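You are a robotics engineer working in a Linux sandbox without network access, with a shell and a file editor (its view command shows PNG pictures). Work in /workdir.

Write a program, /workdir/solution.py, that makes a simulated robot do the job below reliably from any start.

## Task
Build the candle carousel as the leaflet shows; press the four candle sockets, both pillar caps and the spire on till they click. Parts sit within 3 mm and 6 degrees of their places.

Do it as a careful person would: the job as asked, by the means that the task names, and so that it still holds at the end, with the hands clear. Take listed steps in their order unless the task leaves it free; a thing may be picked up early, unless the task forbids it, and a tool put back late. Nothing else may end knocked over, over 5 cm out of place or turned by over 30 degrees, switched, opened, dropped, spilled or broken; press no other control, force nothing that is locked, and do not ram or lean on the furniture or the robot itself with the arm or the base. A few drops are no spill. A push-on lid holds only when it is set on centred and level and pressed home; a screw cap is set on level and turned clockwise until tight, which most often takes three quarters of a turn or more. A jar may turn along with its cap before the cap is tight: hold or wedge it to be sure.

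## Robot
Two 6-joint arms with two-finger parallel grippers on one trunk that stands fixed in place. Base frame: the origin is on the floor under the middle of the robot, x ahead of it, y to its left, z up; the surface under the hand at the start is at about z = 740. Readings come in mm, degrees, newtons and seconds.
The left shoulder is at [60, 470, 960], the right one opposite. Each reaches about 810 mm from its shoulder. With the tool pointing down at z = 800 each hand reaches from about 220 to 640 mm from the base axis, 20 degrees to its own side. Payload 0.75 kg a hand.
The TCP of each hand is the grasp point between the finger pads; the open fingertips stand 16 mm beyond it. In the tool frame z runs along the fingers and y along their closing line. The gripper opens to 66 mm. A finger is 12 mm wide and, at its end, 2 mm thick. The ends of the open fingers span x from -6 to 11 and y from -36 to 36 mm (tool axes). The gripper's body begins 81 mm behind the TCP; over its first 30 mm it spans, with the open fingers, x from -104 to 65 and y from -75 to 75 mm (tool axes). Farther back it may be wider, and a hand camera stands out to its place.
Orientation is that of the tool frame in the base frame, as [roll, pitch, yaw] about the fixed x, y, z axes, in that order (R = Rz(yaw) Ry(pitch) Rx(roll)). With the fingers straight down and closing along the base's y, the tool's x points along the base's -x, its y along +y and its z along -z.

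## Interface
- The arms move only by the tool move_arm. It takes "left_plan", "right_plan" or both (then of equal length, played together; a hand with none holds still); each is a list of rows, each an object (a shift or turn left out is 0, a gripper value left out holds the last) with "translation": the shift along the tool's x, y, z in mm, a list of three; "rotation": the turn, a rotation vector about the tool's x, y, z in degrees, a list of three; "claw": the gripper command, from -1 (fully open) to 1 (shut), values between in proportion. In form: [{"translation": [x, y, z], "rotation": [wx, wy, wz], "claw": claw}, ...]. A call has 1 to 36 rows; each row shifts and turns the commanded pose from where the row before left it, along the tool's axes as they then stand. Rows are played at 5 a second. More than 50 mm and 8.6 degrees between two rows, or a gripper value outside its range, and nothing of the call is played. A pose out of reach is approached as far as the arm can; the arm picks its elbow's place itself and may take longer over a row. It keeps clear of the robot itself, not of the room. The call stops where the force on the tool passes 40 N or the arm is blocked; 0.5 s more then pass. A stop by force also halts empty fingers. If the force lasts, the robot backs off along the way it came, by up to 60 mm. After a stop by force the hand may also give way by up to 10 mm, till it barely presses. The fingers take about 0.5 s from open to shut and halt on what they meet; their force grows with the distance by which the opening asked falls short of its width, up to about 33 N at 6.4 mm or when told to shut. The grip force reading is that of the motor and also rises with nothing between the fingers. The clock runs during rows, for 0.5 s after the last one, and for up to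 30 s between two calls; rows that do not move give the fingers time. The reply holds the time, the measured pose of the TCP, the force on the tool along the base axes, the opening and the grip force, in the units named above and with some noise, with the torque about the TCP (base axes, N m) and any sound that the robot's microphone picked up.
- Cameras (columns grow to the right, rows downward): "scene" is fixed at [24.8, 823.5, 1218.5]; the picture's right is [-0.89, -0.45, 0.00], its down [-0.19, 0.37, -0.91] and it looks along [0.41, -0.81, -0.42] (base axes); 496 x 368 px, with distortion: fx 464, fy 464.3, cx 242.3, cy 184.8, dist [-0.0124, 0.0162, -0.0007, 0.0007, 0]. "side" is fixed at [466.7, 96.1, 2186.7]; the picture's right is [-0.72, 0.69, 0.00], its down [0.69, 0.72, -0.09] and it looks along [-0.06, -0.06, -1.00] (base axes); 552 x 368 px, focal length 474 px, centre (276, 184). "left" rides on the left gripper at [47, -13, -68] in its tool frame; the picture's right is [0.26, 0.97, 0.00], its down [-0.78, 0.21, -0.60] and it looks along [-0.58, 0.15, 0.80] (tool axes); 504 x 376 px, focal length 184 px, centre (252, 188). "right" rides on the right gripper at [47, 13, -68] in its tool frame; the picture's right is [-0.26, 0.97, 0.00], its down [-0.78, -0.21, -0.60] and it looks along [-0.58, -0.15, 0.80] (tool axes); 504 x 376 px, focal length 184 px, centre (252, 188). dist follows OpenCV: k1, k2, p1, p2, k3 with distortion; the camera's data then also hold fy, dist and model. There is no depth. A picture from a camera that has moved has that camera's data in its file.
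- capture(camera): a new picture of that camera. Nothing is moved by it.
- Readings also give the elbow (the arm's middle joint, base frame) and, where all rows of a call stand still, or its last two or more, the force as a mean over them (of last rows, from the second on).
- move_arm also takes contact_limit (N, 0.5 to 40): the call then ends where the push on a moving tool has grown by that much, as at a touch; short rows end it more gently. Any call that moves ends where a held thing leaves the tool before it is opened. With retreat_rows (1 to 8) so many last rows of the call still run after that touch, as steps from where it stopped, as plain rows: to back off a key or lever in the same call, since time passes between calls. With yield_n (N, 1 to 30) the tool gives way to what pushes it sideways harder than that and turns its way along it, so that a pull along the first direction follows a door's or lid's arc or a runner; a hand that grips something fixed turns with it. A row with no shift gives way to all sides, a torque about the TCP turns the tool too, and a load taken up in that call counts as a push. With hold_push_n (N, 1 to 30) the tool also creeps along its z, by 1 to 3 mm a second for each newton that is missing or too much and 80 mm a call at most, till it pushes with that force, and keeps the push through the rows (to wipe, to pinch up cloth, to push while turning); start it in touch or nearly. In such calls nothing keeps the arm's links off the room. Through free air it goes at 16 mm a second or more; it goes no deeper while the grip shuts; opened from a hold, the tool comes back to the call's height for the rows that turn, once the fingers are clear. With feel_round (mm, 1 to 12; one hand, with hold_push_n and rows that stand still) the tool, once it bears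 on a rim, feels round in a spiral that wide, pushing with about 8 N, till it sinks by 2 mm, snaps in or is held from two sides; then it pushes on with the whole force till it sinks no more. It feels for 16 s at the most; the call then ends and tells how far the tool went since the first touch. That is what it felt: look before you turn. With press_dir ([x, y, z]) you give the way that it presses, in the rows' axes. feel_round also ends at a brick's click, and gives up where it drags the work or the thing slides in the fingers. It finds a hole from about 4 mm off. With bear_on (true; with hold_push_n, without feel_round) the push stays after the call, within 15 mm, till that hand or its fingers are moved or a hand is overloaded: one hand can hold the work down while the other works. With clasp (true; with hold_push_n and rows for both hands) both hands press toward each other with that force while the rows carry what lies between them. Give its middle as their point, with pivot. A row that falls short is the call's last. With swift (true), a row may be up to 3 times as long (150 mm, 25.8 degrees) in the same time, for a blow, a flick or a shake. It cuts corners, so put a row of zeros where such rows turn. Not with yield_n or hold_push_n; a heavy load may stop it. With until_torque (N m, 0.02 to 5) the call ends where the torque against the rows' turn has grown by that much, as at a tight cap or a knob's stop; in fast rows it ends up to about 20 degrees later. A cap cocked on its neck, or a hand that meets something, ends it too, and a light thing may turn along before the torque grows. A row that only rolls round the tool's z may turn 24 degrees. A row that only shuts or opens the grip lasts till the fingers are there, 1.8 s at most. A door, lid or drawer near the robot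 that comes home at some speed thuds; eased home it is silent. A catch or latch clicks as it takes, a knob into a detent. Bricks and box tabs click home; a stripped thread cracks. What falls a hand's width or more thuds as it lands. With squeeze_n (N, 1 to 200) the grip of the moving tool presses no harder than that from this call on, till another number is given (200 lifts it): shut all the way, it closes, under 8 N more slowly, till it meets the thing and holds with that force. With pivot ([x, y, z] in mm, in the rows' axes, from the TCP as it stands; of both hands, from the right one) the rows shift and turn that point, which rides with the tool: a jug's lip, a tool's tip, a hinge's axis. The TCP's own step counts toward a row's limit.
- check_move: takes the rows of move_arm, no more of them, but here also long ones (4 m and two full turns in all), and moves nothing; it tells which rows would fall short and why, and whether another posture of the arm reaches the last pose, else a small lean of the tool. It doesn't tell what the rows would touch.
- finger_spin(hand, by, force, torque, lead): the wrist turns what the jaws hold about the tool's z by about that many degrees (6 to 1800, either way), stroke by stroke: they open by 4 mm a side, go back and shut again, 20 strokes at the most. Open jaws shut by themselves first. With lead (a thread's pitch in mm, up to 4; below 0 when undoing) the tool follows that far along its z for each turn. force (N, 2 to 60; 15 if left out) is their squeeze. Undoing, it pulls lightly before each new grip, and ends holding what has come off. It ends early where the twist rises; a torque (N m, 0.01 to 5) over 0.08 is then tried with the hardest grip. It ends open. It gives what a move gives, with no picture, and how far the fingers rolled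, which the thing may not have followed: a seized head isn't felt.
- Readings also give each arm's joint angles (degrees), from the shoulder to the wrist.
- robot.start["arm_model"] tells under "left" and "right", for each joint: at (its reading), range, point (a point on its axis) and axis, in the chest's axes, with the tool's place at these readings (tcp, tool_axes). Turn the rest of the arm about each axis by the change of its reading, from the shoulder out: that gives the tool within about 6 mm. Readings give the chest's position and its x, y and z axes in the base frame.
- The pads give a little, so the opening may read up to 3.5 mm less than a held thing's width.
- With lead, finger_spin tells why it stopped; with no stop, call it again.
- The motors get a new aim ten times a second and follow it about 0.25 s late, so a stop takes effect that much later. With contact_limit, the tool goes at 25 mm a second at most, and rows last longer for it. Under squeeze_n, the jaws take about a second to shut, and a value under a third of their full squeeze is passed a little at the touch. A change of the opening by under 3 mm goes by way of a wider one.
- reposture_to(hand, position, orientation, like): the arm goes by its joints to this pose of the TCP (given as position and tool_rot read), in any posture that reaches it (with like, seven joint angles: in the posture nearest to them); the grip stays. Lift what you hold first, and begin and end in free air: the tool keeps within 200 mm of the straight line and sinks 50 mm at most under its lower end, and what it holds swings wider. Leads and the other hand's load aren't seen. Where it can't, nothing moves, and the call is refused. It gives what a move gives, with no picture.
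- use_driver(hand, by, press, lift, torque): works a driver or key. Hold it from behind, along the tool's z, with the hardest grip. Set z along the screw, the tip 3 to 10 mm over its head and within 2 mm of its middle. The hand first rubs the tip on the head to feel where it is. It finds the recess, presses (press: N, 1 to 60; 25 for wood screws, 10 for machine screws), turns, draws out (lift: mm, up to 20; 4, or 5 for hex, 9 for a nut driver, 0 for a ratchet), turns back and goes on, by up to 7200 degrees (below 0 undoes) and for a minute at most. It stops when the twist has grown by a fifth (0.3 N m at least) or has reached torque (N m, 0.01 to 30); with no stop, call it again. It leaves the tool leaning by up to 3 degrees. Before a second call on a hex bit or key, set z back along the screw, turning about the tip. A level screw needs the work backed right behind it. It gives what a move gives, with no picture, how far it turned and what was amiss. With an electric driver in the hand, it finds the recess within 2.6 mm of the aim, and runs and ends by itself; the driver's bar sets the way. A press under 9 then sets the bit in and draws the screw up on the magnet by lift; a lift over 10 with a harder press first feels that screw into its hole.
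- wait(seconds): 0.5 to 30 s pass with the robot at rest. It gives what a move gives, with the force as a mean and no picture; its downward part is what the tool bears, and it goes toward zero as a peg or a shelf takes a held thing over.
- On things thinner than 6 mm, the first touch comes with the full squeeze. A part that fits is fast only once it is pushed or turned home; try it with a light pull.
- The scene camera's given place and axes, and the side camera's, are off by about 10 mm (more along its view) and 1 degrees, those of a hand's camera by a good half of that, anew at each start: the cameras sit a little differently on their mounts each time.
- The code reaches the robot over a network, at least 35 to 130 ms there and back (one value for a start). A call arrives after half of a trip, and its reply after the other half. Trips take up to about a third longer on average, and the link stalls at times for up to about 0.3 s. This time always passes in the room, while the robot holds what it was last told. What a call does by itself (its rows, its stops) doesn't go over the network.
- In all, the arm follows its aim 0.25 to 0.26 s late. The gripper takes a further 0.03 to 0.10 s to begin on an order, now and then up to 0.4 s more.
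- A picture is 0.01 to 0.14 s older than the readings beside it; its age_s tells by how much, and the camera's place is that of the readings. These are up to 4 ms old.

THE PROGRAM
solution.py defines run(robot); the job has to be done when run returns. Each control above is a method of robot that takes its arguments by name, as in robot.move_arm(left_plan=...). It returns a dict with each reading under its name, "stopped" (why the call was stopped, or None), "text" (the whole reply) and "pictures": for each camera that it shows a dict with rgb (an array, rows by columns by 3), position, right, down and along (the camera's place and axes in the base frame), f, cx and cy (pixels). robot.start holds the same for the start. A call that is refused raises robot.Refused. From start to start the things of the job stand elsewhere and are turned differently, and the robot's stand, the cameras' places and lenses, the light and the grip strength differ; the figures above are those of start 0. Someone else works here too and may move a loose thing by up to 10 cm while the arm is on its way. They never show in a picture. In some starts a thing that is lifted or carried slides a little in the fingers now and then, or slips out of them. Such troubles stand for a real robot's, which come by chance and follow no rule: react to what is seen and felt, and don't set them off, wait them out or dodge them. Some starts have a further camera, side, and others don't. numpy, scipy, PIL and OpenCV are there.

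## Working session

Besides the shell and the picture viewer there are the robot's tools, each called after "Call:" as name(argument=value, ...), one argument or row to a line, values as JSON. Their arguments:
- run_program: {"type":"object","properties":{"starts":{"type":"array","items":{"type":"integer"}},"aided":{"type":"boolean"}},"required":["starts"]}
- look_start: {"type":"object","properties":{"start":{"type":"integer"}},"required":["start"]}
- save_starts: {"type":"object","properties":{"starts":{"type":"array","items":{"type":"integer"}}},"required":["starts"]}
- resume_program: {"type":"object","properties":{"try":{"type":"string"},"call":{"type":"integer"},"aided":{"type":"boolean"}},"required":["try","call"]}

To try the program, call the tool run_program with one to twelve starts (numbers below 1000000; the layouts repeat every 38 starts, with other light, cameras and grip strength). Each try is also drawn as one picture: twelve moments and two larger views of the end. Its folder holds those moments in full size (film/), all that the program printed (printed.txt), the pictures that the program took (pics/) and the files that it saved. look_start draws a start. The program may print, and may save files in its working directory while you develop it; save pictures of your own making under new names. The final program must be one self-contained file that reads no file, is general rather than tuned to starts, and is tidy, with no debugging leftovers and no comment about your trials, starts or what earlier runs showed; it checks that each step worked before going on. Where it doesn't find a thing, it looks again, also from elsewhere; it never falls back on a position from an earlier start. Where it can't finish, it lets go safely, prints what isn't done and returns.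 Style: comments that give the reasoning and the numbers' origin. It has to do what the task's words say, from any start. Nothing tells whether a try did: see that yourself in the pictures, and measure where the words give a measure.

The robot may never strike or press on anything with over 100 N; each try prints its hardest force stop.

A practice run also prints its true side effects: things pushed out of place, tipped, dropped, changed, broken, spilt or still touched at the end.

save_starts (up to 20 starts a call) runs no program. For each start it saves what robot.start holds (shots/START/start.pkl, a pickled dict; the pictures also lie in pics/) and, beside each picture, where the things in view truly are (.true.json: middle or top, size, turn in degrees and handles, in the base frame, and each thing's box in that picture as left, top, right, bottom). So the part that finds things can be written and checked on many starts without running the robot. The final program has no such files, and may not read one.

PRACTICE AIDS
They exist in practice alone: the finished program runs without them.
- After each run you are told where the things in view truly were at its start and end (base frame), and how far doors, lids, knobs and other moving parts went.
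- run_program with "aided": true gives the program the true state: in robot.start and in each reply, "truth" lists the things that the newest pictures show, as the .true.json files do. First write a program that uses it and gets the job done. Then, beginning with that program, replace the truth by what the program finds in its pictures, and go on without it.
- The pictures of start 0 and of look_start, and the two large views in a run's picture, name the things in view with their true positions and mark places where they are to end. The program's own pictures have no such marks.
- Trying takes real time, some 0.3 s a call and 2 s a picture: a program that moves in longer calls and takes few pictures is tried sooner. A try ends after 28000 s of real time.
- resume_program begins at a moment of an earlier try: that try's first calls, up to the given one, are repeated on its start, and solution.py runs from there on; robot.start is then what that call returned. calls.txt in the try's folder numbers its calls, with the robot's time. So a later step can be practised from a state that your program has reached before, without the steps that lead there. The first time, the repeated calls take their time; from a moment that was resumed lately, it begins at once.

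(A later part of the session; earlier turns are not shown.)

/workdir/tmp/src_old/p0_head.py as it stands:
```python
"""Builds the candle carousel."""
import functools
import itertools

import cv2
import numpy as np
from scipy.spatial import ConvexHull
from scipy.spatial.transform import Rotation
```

```bash
cd /workdir; ls; wc -l src/*.py dev/*.py
```

```text
__pycache__
dev
pics
runs
shots
solution.py
src
start0
tmp
    12 src/p0_head.py
   169 src/p1_geometry.py
   178 src/p2_arm.py
   193 src/p3_shapes.py
   265 src/p4_vision.py
    85 src/p4b_finding.py
    74 src/p5_calibration.py
   139 src/p6_planning.py
   180 src/p7_bench.py
   297 src/p8_handling.py
   325 src/p9_job.py
    50 dev/dry.py
    76 dev/e1.py
    30 dev/e2.py
    11 dev/e3.py
    25 dev/e4.py
     6 dev/ed.py
    86 dev/lab.py
    10 dev/show.py
    54 dev/tail.py
    23 dev/trace.py
    68 dev/x0.py
  2356 total
```

```bash
cd /workdir; cat src/p0_head.py src/p1_geometry.py src/p2_arm.py
```

```text
"""Builds the candle carousel."""
import collections
import functools
import itertools

import cv2
import numpy as np
from scipy.sparse.csgraph import dijkstra
from scipy.spatial import ConvexHull
from scipy.spatial.distance import cdist
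from scipy.spatial.transform import Rotation

# ---------------------------------------------------------------------------
# Geometry. Poses are 4x4 matrices, lengths are mm, angles are radians unless a
# name says otherwise. Most functions take stacks of poses as well as one.
# ---------------------------------------------------------------------------
DEG = np.pi / 180
UP = np.array([0.0, 0.0, 1.0])
TABLE = 740.0


def norm(v):
    return np.sqrt((np.asarray(v, float) ** 2).sum(-1))


def unit(v):
    return v / np.maximum(norm(v), 1e-9)[..., None]


def wrap(angle, period=2 * np.pi):
    return (angle + period / 2) % period - period / 2


def bearing(v):
    return np.arctan2(v[..., 1], v[..., 0])


def heading(angle):
    return np.stack([np.cos(angle), np.sin(angle), np.zeros_like(angle, float)], -1)


def shift(v):
    v = np.asarray(v, float)
    pose = np.zeros(v.shape[:-1] + (4, 4)) + np.eye(4)
    pose[..., :3, 3] = v
    return pose


def lift(height):
    return shift(np.multiply.outer(height, UP))


def turn(axis, angle):
    """A turn about the x (0), y (1) or z (2) axis."""
    pose = np.zeros(np.shape(angle) + (4, 4)) + np.eye(4)
    i, j = (axis + 1) % 3, (axis + 2) % 3
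    pose[..., i, i] = pose[..., j, j] = np.cos(angle)
    pose[..., j, i] = np.sin(angle)
    pose[..., i, j] = -np.sin(angle)
    return pose


def spin(rotation_vector):
    v = np.asarray(rotation_vector, float)
    pose = np.zeros(v.shape[:-1] + (4, 4)) + np.eye(4)
    matrices = Rotation.from_rotvec(v.reshape(-1, 3)).as_matrix()
    pose[..., :3, :3] = matrices.reshape(v.shape[:-1] + (3, 3))
    return pose


def inverse(pose):
    return np.linalg.inv(pose)


def origin(pose):
    return pose[..., :3, 3]


def carry(pose, points):
    """Points given in a pose's frame, in the frame that the pose is given in."""
    points = np.asarray(points, float)
    if points.ndim == 1:
        return pose[..., :3, :3] @ points + origin(pose)
    return points @ np.swapaxes(pose[..., :3, :3], -1, -2) + origin(pose)[..., None, :]


def nudged(pose, step):
    """The pose shifted by step[:3] and turned about its origin by step[3:], in base axes."""
    step = np.asarray(step, float)
    moved = spin(step[..., 3:]) @ pose
    moved[..., :3, 3] = origin(pose) + step[..., :3]
    return moved


def step_between(start, end):
    """The step for which nudged(start, step) is end."""
    rotation = Rotation.from_matrix(end[:3, :3] @ start[:3, :3].T)
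    return np.r_[origin(end) - origin(start), rotation.as_rotvec()]


def lean(pose):
    return np.arccos(np.clip(pose[..., 2, 2], -1, 1))


def yaw_of(pose):
    return bearing(pose[..., :3, 0])


def standing(position, yaw=0.0):
    return shift(position) @ turn(2, yaw)


def on_table(pose):
    return standing([*origin(pose)[:2], TABLE], yaw_of(pose))


def hand_attitude(yaw, tilt):
    """Fingers down, then tilted forward along yaw; the pads stay upright planes."""
    return turn(2, yaw) @ turn(1, np.pi - np.asarray(tilt))


# ---------------------------------------------------------------------------
# Kinematics. The link lengths are those of robot.start["arm_model"].
# ---------------------------------------------------------------------------
SIDES = {"left": 1, "right": -1}
UPPER_ARM = np.array([59.55, 0.0, 300.0])
FOREARM = 300.0
HAND_LENGTH = 199.7
JOINT_AXES = (2, 1, 1, 2, 1, 2)
# Narrower than the joints' ranges: the elbow and the wrist's pitch keep away from
# the stretched positions, where the robot's own tracking of a pose gets poor.
JOINT_LOW = np.array([-150, -50, 33, -160, 16, -165]) * DEG
JOINT_HIGH = np.array([150, 68, 160, 160, 121, 165]) * DEG


def shoulder(side):
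    return np.array([60.0, 470.0 * SIDES[side], 960.0])


def joint_frames(side, q):
    """The frames of the six joints and, last, that of the tool."""
    q = np.asarray(q, float)
    links = (0 * UP, UPPER_ARM, FOREARM * UP, 0 * UP, 0 * UP, HAND_LENGTH * UP)
    pose, frames = shift(shoulder(side)), []
    for j, (axis, link) in enumerate(zip(JOINT_AXES, links)):
        frames.append(pose @ turn(axis, q[..., j]))
        pose = frames[-1] @ shift(link)
    return frames + [pose]


def forward(side, q):
    return joint_frames(side, q)[-1]


def jacobian(side, q, point):
    """How a point that rides with the tool shifts, and the tool turns, with each joint."""
    frames = joint_frames(side, q)
    axes = np.array([frame[:3, axis] for frame, axis in zip(frames, JOINT_AXES)])
    levers = point - np.array([origin(frame) for frame in frames[:6]])
    return np.c_[np.cross(axes, levers), axes].T


def backward(side, pose):
    """Joint angles for a tool pose, elbow up. Out of reach, the elbow comes out stretched."""
    wrist = origin(pose) - HAND_LENGTH * pose[..., :3, 2] - shoulder(side)
    upper, crook = norm(UPPER_ARM), np.arctan2(UPPER_ARM[0], UPPER_ARM[2])
    cosine = (norm(wrist) ** 2 - upper ** 2 - FOREARM ** 2) / (2 * upper * FOREARM)
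    bend = np.arccos(np.clip(cosine, -1, 1))
    waist = bearing(wrist)
    pitch = (np.arctan2(norm(wrist[..., :2]), wrist[..., 2]) - crook
             - np.arctan2(FOREARM * np.sin(bend), upper + FOREARM * np.cos(bend)))
    m = turn(1, -(pitch + bend + crook)) @ turn(2, -waist) @ pose
    return np.stack([waist, pitch, bend + crook, np.arctan2(m[..., 1, 2], m[..., 0, 2]),
                     lean(m), np.arctan2(m[..., 2, 1], -m[..., 2, 0])], -1)


def joint_room(q):
    """How far the tightest joint is from its limit; negative where it is beyond."""
    return np.minimum(q - JOINT_LOW, JOINT_HIGH - q).min(-1)


# ---------------------------------------------------------------------------
# One arm. Its readings are off by a fixed angle in each joint, and each joint is
# a soft spring with dry friction, so all aims are worked out joint by joint.
# ---------------------------------------------------------------------------
# Joint springs in N mm per radian. They give the 0.15 N/mm sideways and 0.7 N/mm
# downwards with which the tool yields.
STIFFNESS = np.array([43, 265, 227, 78, 37, 10.4]) * 1000
FULL_OPENING = 66
ROWS_PER_CALL = 36
BOTH_WAYS = np.array([[1], [-1]])


class Trouble(Exception):
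    """A step did not work out; the caller may look again and retry."""


class GiveUp(Exception):
    """The job cannot be finished."""


class Lost(Trouble):
    """A thing is not where it was thought to be."""

    def __init__(self, thing):
        super().__init__(f"the {thing.shape.name} is not where it was")
        self.thing = thing


def trailing(q, way):
    """Joint angle minus aim, for joints that last moved the given way (+1 or -1).

    Gravity and load-dependent friction make the shoulder's share grow as it leans out.
    """
    load = max(np.sin(q[1] + 0.2), -0.3)
    rising = [-0.2, 0.4 * load, 0.0, -0.25, -0.3, -0.25]
    falling = [0.2, 1.15 + 1.35 * load, 0.9, 0.25, 0.5, 0.25]
    return np.where(way > 0, rising, falling) * DEG


class Arm:
    def __init__(self, robot, side):
        self.robot, self.side = robot, side
        self.errors = np.zeros(12)  # six joint offsets, then the camera's shift and turn
        self.way = np.ones(6)       # the direction in which each joint last moved
        self.slack = None           # joint angle minus aim at both ends of each joint's slack
        self.held = None
        self.grip = None            # pose of the held thing in the tool's frame
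        self.clicked = False
        self.wound = np.zeros(6)    # the share of the aim that press() has added
        self.read(robot.start)
        self.aim = self.reading.copy()
        self.anchor()

    @property
    def q(self):
        return self.reading + self.errors[:6]

    @property
    def pose(self):
        return forward(self.side, self.q)

    def mirrored(self, angles):
        """The robot counts its three roll joints the other way round on the left."""
        return angles * np.where(np.array(JOINT_AXES) == 2, -SIDES[self.side], 1)

    def read(self, reply):
        """Takes over a reply. The tool's place refines the joint angles, rounded to 0.1 degree."""
        self.reply = reply
        q = self.mirrored(np.delete(reply[self.side + "_joint angles"], 2) * DEG)
        rotation = Rotation.from_euler("xyz", reply[self.side + "_tool_rot"], degrees=True)
        told = shift(reply[self.side + "_position"]) @ spin(rotation.as_rotvec())
        noise = np.r_[[0.08] * 3, [0.06 * DEG] * 3, [0.03 * DEG] * 6]
        slopes = np.r_[jacobian(self.side, q, origin(told)), np.eye(6)]
        misses = np.r_[step_between(forward(self.side, q), told), np.zeros(6)]
        self.reading = q + np.linalg.lstsq(slopes / noise[:, None], misses / noise, rcond=None)[0]
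        self.opening = reply[self.side + "_grip_width"]
        self.clicked |= any(sound in str(reply.get("heard")) for sound in ("snap", "click"))
        if reply.get("heard"): TRACE("  HEARD", reply["heard"])

    def anchor(self):
        """Rows are relative, so this tells the robot our aim outright: stay where you are."""
        self.aim = self.reading - trailing(self.q, BOTH_WAYS).mean(0)
        pose = forward(self.side, self.aim)
        self.read(self.robot.reposture_to(
            hand=self.side, position=origin(pose).tolist(),
            orientation=Rotation.from_matrix(pose[:3, :3]).as_euler("xyz", degrees=True).tolist(),
            like=np.insert(self.mirrored(self.aim) / DEG, 2, 0).tolist()))
        self.slack, self.wound = trailing(self.q, BOTH_WAYS), np.zeros(6)

    def play(self, aims, opening=None):
        """Sends joint aims as rows, one each where the rows' size limits allow."""
        rows = []
        for aim in aims:
            stride = step_between(forward(self.side, self.aim), forward(self.side, aim))
            count = int(max(norm(stride[:3]) / 44, norm(stride[3:]) / (7.5 * DEG))) + 1
            poses = forward(self.side, np.linspace(self.aim, aim, count + 1))
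            for before, after in zip(poses, poses[1:]):
                step = step_between(np.eye(4), inverse(before) @ after)
                rows.append({"translation": step[:3].tolist(), "rotation": (step[3:] / DEG).tolist()})
            self.aim = aim
        if opening is not None:
            for row, width in zip(rows, np.atleast_1d(opening)):
                row["claw"] = float(np.clip(1 - 2 * width / FULL_OPENING, -1, 1))
        for first in range(0, len(rows), ROWS_PER_CALL):
            self.read(self.robot.move_arm(**{self.side + "_plan": rows[first:first + ROWS_PER_CALL]}))
            stopped = self.reply["stopped"]
            if stopped:
                self.anchor()
                raise Trouble(f"the {self.side} arm was stopped: {stopped}")

    def follow(self, path, opening=None):
        """Moves through true joint angles, taking up each joint's slack where it reverses."""
        aims, last = [], self.q
        for q in path:
            moving = abs(q - last) > 0.04 * DEG
            self.way = np.where(moving, np.sign(q - last), self.way)
            last = np.where(moving, q, last)
            aims.append(q - self.errors[:6] - trailing(q, self.way))
        self.wound = np.zeros(6)
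        self.play(aims + aims[-1:], opening)
        self.slack = trailing(self.q, BOTH_WAYS) + self.reading - self.aim - trailing(self.q, self.way)

    def line_to(self, goal, stride, start=None):
        """Joint angles along a straight line, about stride mm apart, easing in and out."""
        start = self.pose if start is None else start
        step = step_between(start, goal)
        count = int((norm(step[:3]) + 150 * norm(step[3:])) / stride) + 2
        shares = (1 - np.cos(np.linspace(0, np.pi, count + 1)[1:])) / 2
        return backward(self.side, nudged(start, shares[:, None] * step))

    def set_opening(self, width, rows=1):
        """Moves the fingers alone, spread over so many rows."""
        self.play([self.aim] * (rows + 2), np.linspace(self.opening, width, rows + 1)[1:])

    def inch(self, point, target, free=True):
        """One small pure shift that, in free air, should bring a point of the tool to a target.

        A row that turns the tool lands a few tenths of a degree off, a pure shift does not.
        The shift is picked by predicting which joints it will carry out of their slack.
        """
        want, before = target - carry(self.pose, point), self.reading
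        low, high = self.slack + self.aim - before
        per_mm = inverse(jacobian(self.side, self.aim, origin(forward(self.side, self.aim))))[:, :3]
        effect = jacobian(self.side, self.q, carry(self.pose, point))[:3]
        step = want
        for span in (10, 4, 1.6, 0.6, 0.2):
            steps = step + span * box_corners(*[np.linspace(-1, 1, 11)] * 3)
            turns = steps @ per_mm.T
            misses = np.clip(0, turns + low, turns + high) @ effect.T - want
            step = steps[np.argmin(norm(misses * [1, 1, 0.5]) ** 2 + (0.08 * norm(steps - want)) ** 2)]
        shares = np.linspace(0, 1, int(norm(step) / 3) + 3)[1:, None]
        self.play(backward(self.side, shift(shares * step) @ forward(self.side, self.aim)))
        lag, moved = self.reading - self.aim, (self.reading - before) * BOTH_WAYS > 0.06 * DEG
        self.way = np.where(moved.any(0), np.sign(self.reading - before), self.way)
        if free:  # a joint that has moved is at one end of its slack, and no joint is beyond an end
            self.slack = np.where(moved | ((self.slack - lag) * BOTH_WAYS > 0), lag, self.slack)
        miss = target - carry(self.pose, point)
        TRACE("    inch", self.side, "want", want, "step", step, "miss", miss)
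        return miss

    def settle(self, point, target, tolerance):
        """Inches till a point of the tool is over its target and about level with it."""
        miss = target - carry(self.pose, point)
        for _ in range(5):
            if norm(miss * [1, 1, 0.5]) < tolerance:
                break
            miss = self.inch(point, target)
        return miss

    def press(self, point, force):
        """Makes a point of the tool bear on what it touches with a force (N, base axes).

        Winding up each joint's spring, unlike a deeper aim, does not also bend the wrist.
        """
        wound = force @ jacobian(self.side, self.q, carry(self.pose, point))[:3] / STIFFNESS
        aims, self.wound = np.linspace(self.aim, self.aim + wound - self.wound, 4)[1:], wound
        self.play(aims)
```

```bash
cd /workdir; cat src/p3_shapes.py src/p4_vision.py
```

```text
# ---------------------------------------------------------------------------
# Shapes of the parts and of the hand, measured from close pictures. A shape's
# origin is the middle of its underside. A solid is a convex body given by planes
# (normal, offset), padded to one length so that many can be tested at once.
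# ---------------------------------------------------------------------------
PLANES = 18


def solid(corners):
    planes = np.unique(ConvexHull(corners).equations.round(5), axis=0)
    return np.resize(planes, (PLANES, 4))


def box_corners(xs, ys, zs):
    return np.array(list(itertools.product(xs, ys, zs)), float)


def ring(radius, z, count):
    return radius * heading(np.arange(count) * 2 * np.pi / count) + z * UP


def distance_to(solids, points):
    """From each point to the nearest solid; negative inside, and too small off a corner."""
    planes = np.swapaxes(solids, 0, 1).reshape(-1, 4).astype(np.float32)
    heights = planes @ np.r_[points.T, np.ones((1, len(points)))].astype(np.float32)
    return heights.reshape(PLANES, len(solids), -1).max(0).min(0) if len(points) else np.zeros(0)


class Shape:
    """A turned profile of (radius, z) and flat plates, with round holes (x, y, z, radius) on top.

    A plate is (pose, outline, thickness), its outline running anticlockwise.
    """

    def __init__(self, name, colours, profile=(), plates=(), holes=(), symmetry=None):
        self.name, self.colours, self.symmetry = name, colours, symmetry
        self.profile = np.array(profile, float).reshape(-1, 2)
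        self.holes = np.array(holes, float).reshape(-1, 4)
        slopes = np.diff(self.profile, axis=0)
        self.normals = unit(np.c_[slopes[:, 1], -slopes[:, 0]])
        solids, bulk, broad, skin, ridges = [], [], [], [], []
        for (r0, z0), (r1, z1) in zip(self.profile, self.profile[1:]):
            if z1 > z0:
                solids.append(solid(np.r_[ring(max(r0, 0.1), z0, 16), ring(max(r1, 0.1), z1, 16)]))
                bulk.append(solid(np.r_[ring(max(r0, r1), z0, 16), ring(max(r0, r1), z1, 16)]))
                broad.append(max(r0, r1) > 20)
                levels = np.linspace([r0, z0], [r1, z1], int((z1 - z0) / 7) + 2)
                skin += [ring(r, z, int(r / 1.5) + 3) for r, z in levels]
        for pose, outline, thickness in plates:
            low = carry(pose, np.c_[outline, np.zeros(len(outline))])
            top = pose[:3, 2]
            high = low + thickness * top
            solids.append(solid(np.r_[low, high]))
            bulk.append(solids[-1])
            broad.append(True)
            walls = unit(np.cross(np.roll(low, -1, 0) - low, top))
            for rim, face in ((high, top), (low, -top)):
                for a, b, wall in zip(rim, np.roll(rim, -1, 0), walls):
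                    ridges.append((a, b, face, wall, [thickness] * 3))
                    skin.append(np.linspace(a, b, int(norm(b - a) / 12) + 2)[:-1])
        self.solids = np.array(solids)
        self.skin = np.unique(np.concatenate(skin).round(1), axis=0)  # points on walls and rims
        self.bulk = np.array(bulk)     # the solids with cones filled out, for distance_to()
        self.broad = self.bulk[broad]  # those with faces too wide for the skin to guard
        self.ridges = np.array(ridges).reshape(-1, 5, 3)
        self.height = self.skin[:, 2].max()
        self.radius = norm(self.skin[:, :2]).max()
        self.middle = self.height / 2 * UP
        self.size = norm(self.skin - self.middle).max()

    def edges(self, eye, spacing):
        """Samples of the edges that face an eye, all in the shape's frame.

        Each row is: point, tangent, a direction into the material, a weight (lower for a
        crease, whose two sides may be shaded alike), and whether a twist of the shape moves it.
        """
        rows = []

        def add(points, tangents, first, second, crease):
            first, second = first + 0 * points, second + 0 * points
            facing = 1 * (((eye - points) * first).sum(1) > 0) + (((eye - points) * second).sum(1) > 0)
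            weights = np.array([0, 1, crease])[facing]
            rows.append(np.c_[points, tangents + 0 * points, -first - second, weights][weights > 0])

        def spokes_for(radius):
            return ring(1, 0, int(2 * np.pi * radius / spacing) + 6)

        for (r, z), below, above in zip(self.profile[1:], self.normals, self.normals[1:]):
            if below[0] * above[1] > below[1] * above[0]:
                out = spokes_for(r)
                add(r * out + z * UP, np.cross(UP, out), below[0] * out + below[1] * UP,
                    above[0] * out + above[1] * UP, 0.5 * (below @ above < 0.4))
        for (r0, z0), (r1, z1), (nr, nz) in zip(self.profile, self.profile[1:], self.normals):
            if nr > 0.2 and abs(r0 - nz * (eye[2] - z0) / nr) < norm(eye[:2]):
                half = np.arccos((r0 - nz * (eye[2] - z0) / nr) / norm(eye[:2]))
                count = int((z1 - z0) / spacing + 0.5)
                for out in heading(bearing(eye) + np.array([half, -half])):
                    a, along = r0 * out + z0 * UP, (r1 - r0) * out + (z1 - z0) * UP
                    points = a + np.outer(np.arange(count) + 0.5, along) / max(count, 1)
                    rows.append(np.c_[points, np.tile(np.r_[unit(along), -nr * out - nz * UP, 1], (count, 1))])
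        turned = sum(map(len, rows))
        for a, b, face, wall, thickness in self.ridges:
            points = np.linspace(a, b, int(norm(b - a) / spacing) + 2)[1:-1]
            add(points, unit(b - a), face, wall, 0.5 * (thickness[0] > 5))
        for hole in self.holes[self.holes[:, 2] < eye[2]]:
            out = spokes_for(1.5 * hole[3])
            rows.append(np.c_[hole[:3] + hole[3] * out, np.cross(UP, out), out, np.ones(len(out))])
        rows = np.concatenate(rows)
        return np.c_[rows, np.arange(len(rows)) >= turned]


def board(length, width, thickness, corner):
    x, y = length / 2, width / 2
    half = [(x - corner, -y), (x, corner - y), (x, y - corner), (x - corner, y)]
    return np.eye(4), np.r_[half, -np.array(half)], thickness


def fan_blades():
    half = np.array([(11, 2.8), (73, 15.6), (78.5, 3)])
    outline = np.r_[half * [1, -1], half[::-1]]
    return [(turn(2, k * 45 * DEG) @ lift(11.7) @ turn(0, 32.6 * DEG) @ lift(-0.8), outline, 1.6) for k in range(8)]


SOCKET_HOLES = carry(turn(2, 45 * DEG), ring(80.6, 18, 4))
PILLAR_HOLES = ring(72, 18, 2)
TREE_HOLES = ring(31.2, 21.6, 3)

BASE = Shape("base", ["dark"], [(0, 0), (93, 0), (99.75, 3.5), (99.75, 16.5), (98.4, 18), (0, 18)],
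             holes=[(*p, 6.15) for p in SOCKET_HOLES] + [(*p, 9.1) for p in PILLAR_HOLES] + [(0, 0, 18, 11.15)],
             symmetry=np.pi)
SOCKET = Shape("candle socket", ["brass"],
               [(0, 0), (5, 0), (5, 8), (12, 8), (14, 9.9), (9, 10), (9, 26), (0, 26)], holes=[(0, 0, 26, 7.7)])
CANDLE = Shape("candle", ["red"], [(0, 0), (5.4, 0), (6.4, 1), (6.4, 60.4), (0.7, 68), (0.6, 73), (0, 73)])
BUSH = Shape("bush", ["white"], [(0, 0), (9.2, 0), (10, 0.8), (10, 20), (0, 20)], holes=[(0, 0, 18.9, 4.2)])
TREE = Shape("tree", ["green"], [(0, 0), (7.85, 0), (7.85, 11.4), (12.8, 11.4), (12.8, 19.3), (10.35, 22.1),
                                 (10.35, 31), (7.7, 33.8), (7.7, 38.4), (0, 52)])
PILLAR = Shape("pillar", ["wood"],
               [(0, 0), (6.9, 0), (7.9, 1), (7.9, 128), (3.9, 128), (3.9, 146.2), (2.1, 148), (0, 148)])
TURNTABLE = Shape("turntable", ["wood", "brass"],
                  [(0, 0), (4, 0), (4, 13), (46, 13), (46, 21.6), (4, 21.6), (4, 150), (2.15, 150), (2.15, 189),
                   (1, 191), (0, 191)], holes=[(*p, 9.1) for p in TREE_HOLES], symmetry=2 * np.pi / 3)
BAR = Shape("cross bar", ["dark"], plates=[board(170, 21.5, 10, 3)], symmetry=np.pi,
            holes=[(-72, 0, 10, 5.4), (0, 0, 10, 6.05), (72, 0, 10, 5.4)])
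CAP = Shape("pillar cap", ["red"], [(0, 0), (9.85, 0), (9.85, 11.4), (8.5, 15.6), (4.3, 19.3), (0, 20.3)])
FAN = Shape("fan", ["wood", "dark"], [(0, 0), (11.9, 0), (11.9, 32), (0, 32)], fan_blades(),
            holes=[(0, 0, 32, 2.3)], symmetry=np.pi / 4)
SPIRE = Shape("spire", ["brass"], [(0, 0), (6.9, 0), (6.9, 12.3), (0, 30)])
CANDLE_RACK = Shape("candle rack", ["wood"], plates=[board(219, 100, 18, 2.5)], symmetry=2 * np.pi)
PILLAR_RACK = Shape("pillar rack", ["wood"], plates=[board(230, 99, 18, 2.5)], symmetry=2 * np.pi)

LOOSE_PARTS = {FAN: 1, BAR: 1, TREE: 3, CAP: 2, SPIRE: 1, BUSH: 1}
# What stands in each rack at the start, and where.
STOCK = {
    CANDLE_RACK: [(shape, shift([x, y, z])) for x in (-84, -28, 28, 84)
                  for shape, y, z in ((CANDLE, 28, 4), (SOCKET, -28, 10))],
    PILLAR_RACK: [(PILLAR, shift([-85, 0, 4])), (PILLAR, shift([-30, 0, 4])), (TURNTABLE, shift([60, 0, 9]))],
}


@functools.lru_cache(maxsize=None)
def hand_shape(side, opening, tips=16):
    """The hand's solids in the tool's frame, the two fingers first, and points on them."""
    stations = ((tips, (-1, 7), (0, 2)), (-20, (-14, 17), (3, 16)), (-50, (-28, 28), (5.5, 25)),
                (-78, (-28, 28), (8, 25)))
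    pieces = [np.concatenate([box_corners(xs, sign * (opening / 2 + np.array(ys)), [z]) for z, xs, ys in stations])
              for sign in (1, -1)]
    pieces.append(box_corners((-25, 25), np.linspace(-75, 75, 7), (-103, -75)))           # the fingers' rail
    pieces.append(box_corners(np.linspace(-110, 25, 6), (-25, 25), (-140, -95)))          # the motor's box
    pieces.append(np.concatenate([ring(40, z, 8) for z in (-235, -190, -145, -103)]))     # the wrist
    pieces.append(box_corners((25, 68), -SIDES[side] * np.array([0, 30]), (-100, -71)))   # the camera
    between = [(piece[:-4] + piece[4:]) / 2 for piece in pieces[:2]]
    return np.array([solid(piece) for piece in pieces]), np.concatenate(pieces + between)


class Thing:
    """A shape at a pose. support is the rack or part that it stands in, if any."""

    def __init__(self, shape, pose, support=None):
        self.shape, self.pose, self.support = shape, pose, support
        self.seat, self.built = None, False

    @property
    def middle(self):
        return carry(self.pose, self.shape.middle)

    @property
    def skin(self):
        return carry(self.pose, self.shape.skin)

    @property
    def solids(self):
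        return self.shape.solids @ inverse(self.pose)

# ---------------------------------------------------------------------------
# Vision. Only the hand cameras are used. A thing is found by scoring guesses of
# its pose, and measured by fitting its edges to those of the pictures.
# ---------------------------------------------------------------------------
GAMMA = 2.4  # the lens blurs light, not pixel values, so edges are measured in light


def camera_mount(side, errors):
    """A hand camera's pose in the tool's frame: as specified, then off by errors[6:]."""
    s = SIDES[side]
    axes = [[0.25608 * s, -0.77573, -0.57678], [0.96666, 0.20552 * s, 0.15276 * s], [0, -0.59667, 0.80249]]
    return nudged(shift([47.6, -12.65 * s, -67.85]) @ spin(Rotation.from_matrix(axes).as_rotvec()), errors[6:])


def camera_pose(side, reading, errors):
    return forward(side, reading + errors[:6]) @ camera_mount(side, errors)


def packed(image):
    """An image of values from -1 to 1 in half the memory, as sample() takes it."""
    return (image * 32767).astype(np.int16)


def sample(image, pixels):
    """An integer image's values, as shares of their range, at any pixels; zero outside of it."""
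    flat = pixels.reshape(-1, 2).astype(np.float32)
    padded = np.resize(flat, (len(flat) // 1024 + 1, 1024, 2))
    values = cv2.remap(image, padded, None, cv2.INTER_LINEAR) / np.float32(np.iinfo(image.dtype).max)
    return values.reshape((-1,) + image.shape[2:])[:len(flat)].reshape(pixels.shape[:-1] + image.shape[2:])


def hidden(eye, points, solids, grow=0.0):
    """Which points lie in or behind one of the solids, each grown by so many mm."""
    if len(solids) == 0:
        return np.zeros(len(points), bool)
    start = (solids[..., :3] @ eye + solids[..., 3] - grow).T.astype(np.float32)
    rate = (np.swapaxes(solids[..., :3], 0, 1) @ (points - eye).T).astype(np.float32) + 1e-9
    crossing = -start[..., None] / rate
    enter = np.where(rate < 0, crossing, 0).max(0, initial=0)
    leave = np.where(rate > 0, crossing, 1).min(0, initial=1)
    return (enter < leave).any(0)


def in_the_way(things, eye, middle, size):
    """The solids of those things that may hide something of a ball from an eye."""
    solids = [np.zeros((0, PLANES, 4))]
    for thing in things:
        along = np.clip((thing.middle - eye) @ (middle - eye) / norm(middle - eye) ** 2, 0, 1)
        if norm(eye + along * (middle - eye) - thing.middle) < thing.shape.size + size:
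            solids.append(thing.solids)
    return np.concatenate(solids)


def ramp(value, zero, one):
    return np.clip((value - zero) / (one - zero), 0, 1)


class View:
    """One picture of a hand camera, with where both arms stood for it."""

    def __init__(self, arm, picture, arms):
        self.arm, self.reading = arm, arm.reading.copy()
        self.hands = [(other, other.reading.copy(), round(other.opening)) for other in arms]
        self.rgb = np.ascontiguousarray(picture["rgb"], np.uint8)
        self.focal = picture["f"]
        self.centre = np.array([picture["cx"], picture["cy"]]) - 0.5
        self.light = packed(cv2.GaussianBlur(((self.rgb + np.float32(10)) / 265) ** GAMMA, (0, 0), 0.6))
        self.recalibrate()

    def recalibrate(self):
        self.pose = camera_pose(self.arm.side, self.reading, self.arm.errors)
        solids = []
        for arm, reading, opening in self.hands:
            pieces = hand_shape(arm.side, opening)[0] @ inverse(forward(arm.side, reading + arm.errors[:6]))
            solids.append(pieces[:2] if arm is self.arm else pieces)
        self.fingers = np.concatenate(solids)
        vars(self).pop("coverage", None)

    def project(self, points):
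        local = (points - origin(self.pose)) @ self.pose[:3, :3]
        return local[..., :2] / np.maximum(local[..., 2:], 1e-3) * self.focal + self.centre

    def shows(self, points, margin=1.5):
        """Which points are in the picture and not behind a hand."""
        inside = (abs(self.project(points) - self.centre) < self.centre - 5).all(-1)
        inside[inside] = ~hidden(origin(self.pose), points[inside], self.fingers, margin)
        return inside

    def coverage(self):
        """Which cells of the table's grid this view shows."""
        coarse = GRID[::2, ::2] + 15 * UP
        shown = self.shows(coarse.reshape(-1, 3), 3).reshape(coarse.shape[:2])
        return shown.repeat(2, 0).repeat(2, 1)[:GRID.shape[0], :GRID.shape[1]]

    def grain(self):
        """Per pixel the doubled angle of the colour gradient, as a vector of length 0 to 1."""
        logs = cv2.GaussianBlur(np.log(self.rgb + np.float32(25)), (0, 0), 1.0)
        dx, dy = (cv2.Sobel(logs, -1, *order, scale=1 / 8) for order in ((1, 0), (0, 1)))
        xx, yy, xy = (dx * dx).mean(2), (dy * dy).mean(2), (dx * dy).mean(2)
        strongest = cv2.dilate(xx + yy, np.ones((3, 3)))
        return packed(np.dstack([xx - yy, 2 * xy]) / (0.5 * (xx + yy + strongest) + 0.015 ** 2)[..., None])

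    def colours(self):
        """Per material, how well each pixel's colour fits, with the table top as the white."""
        table = box_corners(np.arange(300, 900, 15), np.arange(-600, 601, 15), [TABLE])
        smooth = cv2.GaussianBlur(self.rgb, (0, 0), 0.7)
        seen = np.log(np.r_[255 * sample(smooth, self.project(table[self.shows(table)])), np.full((20, 3), 180)] + 4)
        whiteness = seen.mean(1) - 3 * np.ptp(seen, axis=1)
        white = np.median(seen[whiteness >= np.percentile(whiteness, 60)], axis=0)
        red, green, blue = (np.log(plane + np.float32(4)) - float(w) for plane, w in zip(cv2.split(smooth), white))
        redness, yellowness, lightness = red - green, green - blue, (red + green) / 2
        warm = ramp(redness, 0.04, 0.12) * ramp(redness, 0.75, 0.55)
        neutral = ramp(np.hypot(redness, yellowness), 0.25, 0.12)
        # The bush is as white as the table; only the shade in its bore and on its wall tells.
        shade = cv2.dilate(cv2.morphologyEx(lightness, cv2.MORPH_BLACKHAT, np.ones((21, 21))) * neutral,
                           np.ones((5, 5)))
        fits = {
            "red": ramp(redness - yellowness.clip(0), 0.35, 0.65),
            "green": ramp(redness, -0.12, -0.3) * ramp(yellowness, 0, 0.1),
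            "brass": ramp(yellowness - 0.5 * redness, 0.3, 0.55) * ramp(redness, -0.05, 0.05),
            "wood": warm * ramp(yellowness, 0.12, 0.25) * ramp(yellowness, 0.9, 0.65) * ramp(lightness, -1.1, -0.65),
            "dark": warm * ramp(yellowness, 0.7, 0.5) * ramp(lightness, -0.35, -0.6),
            "white": neutral * ramp(shade, 0.05, 0.3),
            "table": neutral * ramp(lightness, -0.5, -0.25),
        }
        return {name: (255 * share).astype(np.uint8) for name, share in fits.items()}

    def colour_of(self, names):
        return np.maximum.reduce([self.colours[name] for name in names])

    def outline(self, thing, others=(), pixels=2.5):
        """The edge samples of a thing that this view shows, about so many pixels apart.

        Returns short strokes along the edges in the thing's frame, their weights and
        whether a twist moves them.
        """
        eye, shape = origin(self.pose), thing.shape
        spacing = pixels * max(norm(thing.middle - eye) / self.focal, shape.size / 80)
        rows = shape.edges(carry(inverse(thing.pose), eye), spacing)
        rows = rows[self.shows(carry(thing.pose, rows[:, :3]))]
        points = carry(thing.pose, rows[:, :3])
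        blockers = in_the_way([other for other in others if other is not thing], eye, thing.middle, shape.size)
        # Solids have no bores; the last 3 mm of a ray are spared for edges just inside one.
        rows = rows[~(hidden(eye, points + 3 * unit(eye - points), thing.solids, -0.15)
                      | hidden(eye, points, blockers, 0.3))]
        strokes = np.array([rows[:, :3], rows[:, :3] + 0.1 * rows[:, 3:6]])
        places, normals = self.trace(thing.pose, strokes)
        inward = self.project(carry(thing.pose, rows[:, :3] + 0.1 * rows[:, 6:9])) - places
        strokes[1] -= 0.2 * rows[:, 3:6] * ((normals * inward).sum(1) > 0)[:, None]
        return strokes, rows[:, 9], rows[:, 10] > 0

    def trace(self, pose, strokes):
        """Where strokes fall in the picture, and their normals, which point off the material."""
        places, ahead = (self.project(carry(pose, points)) for points in strokes)
        return places, unit((ahead - places)[..., ::-1] * [1, -1])

    def nearest_edges(self, places, normals, reach):
        """Along each normal, the offset (pixels) and the clarity (0 to 1) of the likeliest edge."""
        offsets = np.arange(-reach - 1, reach + 1.01, 0.5)
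        line = places[:, None] + offsets[:, None] * normals[:, None]
        aside = 0.8 * normals[:, None, ::-1] * [1, -1]
        values = sum(sample(self.light, np.clip(line + k * aside, 0, 2 * self.centre)) for k in (-1, 0, 1))
        slope = norm(values[:, 2:] - values[:, :-2])
        before, here, after = slope[:, :-2], slope[:, 1:-1], slope[:, 2:]
        contrast = here / norm(values[:, 2:-2]) / GAMMA
        clarity = contrast ** 2 / (contrast ** 2 + 0.045 ** 2) * ((here > before) & (here >= after))
        merit = clarity * np.sqrt(here / (here.max(1, keepdims=True) + 1e-6)) * np.exp(-(offsets[2:-2] / reach) ** 2)
        best = np.arange(len(places)), merit.argmax(1)
        between = (after - before)[best] / np.maximum(2 * (2 * here - before - after)[best], 1e-6)
        return offsets[2:-2][best[1]] + 0.5 * np.clip(between, -1, 1), clarity[best]


def scorer(thing, views, others=()):
    """A function that rates poses near the thing's present one, from about 0 up to 1.

    An edge sample counts where the picture has an edge of its direction with the thing's
    colour on the inner side. The added count keeps a few lucky samples from rating high.
    """
    prepared = [(view, view.colour_of(thing.shape.colours), *view.outline(thing, others, 3.5)) for view in views]
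    total = 8 + sum(weights.sum() for _, _, _, weights, _ in prepared)

    def rate(poses, twists):
        score = np.zeros(len(poses))
        for view, colour, strokes, weights, twisting in prepared:
            for chosen, frames in ((twisting, poses @ turn(2, twists)), (~twisting, poses)):
                if chosen.any():
                    places, normals = view.trace(frames, strokes[:, chosen])
                    grain, x, y = sample(view.grain, places), normals[..., 0], normals[..., 1]
                    agreement = grain[..., 0] * (x * x - y * y) + grain[..., 1] * 2 * x * y
                    score += agreement * (0.3 + 0.7 * sample(colour, places - 1.8 * normals)) @ weights[chosen]
        return score / total
    return rate


def search(thing, views, others, spread, twist=0.0, pivot=0 * UP, count=500):
    """Moves a thing to its best rated pose and returns the rating.

    It may go by spread (three shifts, three turns about pivot) and twist about its own axis.
    """
    rate, start = scorer(thing, views, others), thing.pose @ shift(pivot)
    spread = np.r_[spread, twist]
    random = np.random.default_rng(0)
    guesses = np.r_[np.zeros((1, 7)), random.uniform(-1, 1, (count, 7))]
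    for scatter in (0.2, 0.1, 0.05, 0.025, 0):
        steps = guesses * spread
        poses = nudged(start, steps[:, :6]) @ shift(-pivot)
        scores = rate(poses, steps[:, 6])
        order = np.argsort(0.01 * norm(guesses[:, :6] * (spread[:6] > 0)) ** 2 - scores)
        guesses = np.repeat(guesses[order[:6]], 25, 0)
        guesses[1:] += random.normal(0, scatter, guesses[1:].shape)
    thing.pose = poses[order[0]] @ turn(2, steps[order[0], 6])
    return scores[order[0]]


def fit(doubts, views, others=(), reaches=(3, 2, 1.5), view_doubt=(0.4, 0.12)):
    """Fits things to the edges of the views and returns how much of each was confirmed (0 to 1).

    doubts maps a thing to (expected pose, pivot, six standard deviations about that pivot).
    The first view is the reference. Each other one may be off by view_doubt (mm, degrees),
    and keeps its corrected pose.
    """
    things = list(doubts)
    expected = [pose @ shift(pivot) for pose, pivot, _ in doubts.values()] + [view.pose for view in views]
    deviations = np.concatenate([np.maximum(d, 1e-5) for _, _, d in doubts.values()]
                                + [np.full(6, 1e-5)]
                                + [np.repeat([view_doubt[0], view_doubt[1] * DEG], 3)] * (len(views) - 1))
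    for reach in reaches:
        matches = []
        for (i, thing), (k, view) in itertools.product(enumerate(things), enumerate(views, len(things))):
            strokes, weights, _ = view.outline(thing, others)
            if len(weights):
                places, normals = view.trace(thing.pose, strokes)
                offsets, clarity = view.nearest_edges(places, normals, reach)
                edges = places + offsets[:, None] * normals
                matches.append((i, k, thing, view, strokes[0], normals, edges, weights, clarity))
        for _ in range(4):
            frames = [thing.pose @ shift(doubts[thing][1]) for thing in things] + [view.pose for view in views]
            matrix = np.diag(deviations ** -2.0)
            pull = matrix @ np.concatenate([step_between(a, b) for a, b in zip(frames, expected)])
            confirmed, shown = np.zeros(len(things)), np.full(len(things), 4.0)
            for i, k, thing, view, local, normals, edges, weights, clarity in matches:
                points = carry(thing.pose, local)
                places = view.project(points)
                misses = ((edges - places) * normals).sum(1)
                slopes = ((view.project(points + 0.01 * np.eye(3)[:, None]) - places) * normals).sum(2).T / 0.01
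                rows = np.zeros((len(points), len(frames), 6))
                for index, sign in ((i, 1), (k, -1)):
                    rows[:, index] = sign * np.c_[slopes, np.cross(points - origin(frames[index]), slopes)]
                rows = rows.reshape(len(points), -1)
                trust = weights * clarity / (1 + (misses / (0.45 * reach)) ** 2) ** 2 / 0.6 ** 2
                matrix += rows.T @ (rows * trust[:, None])
                pull += rows.T @ (trust * misses)
                confirmed[i] += weights @ ((abs(misses) < 0.9) * ramp(clarity, 0.1, 0.4))
                shown[i] += weights.sum()
            steps = np.linalg.solve(matrix, pull).reshape(-1, 6)
            for thing, frame, step in zip(things, frames, steps):
                thing.pose = nudged(frame, step) @ shift(-doubts[thing][1])
            for view, step in zip(views, steps[len(things):]):
                view.pose = nudged(view.pose, step)
    return confirmed / shown, matrix
```

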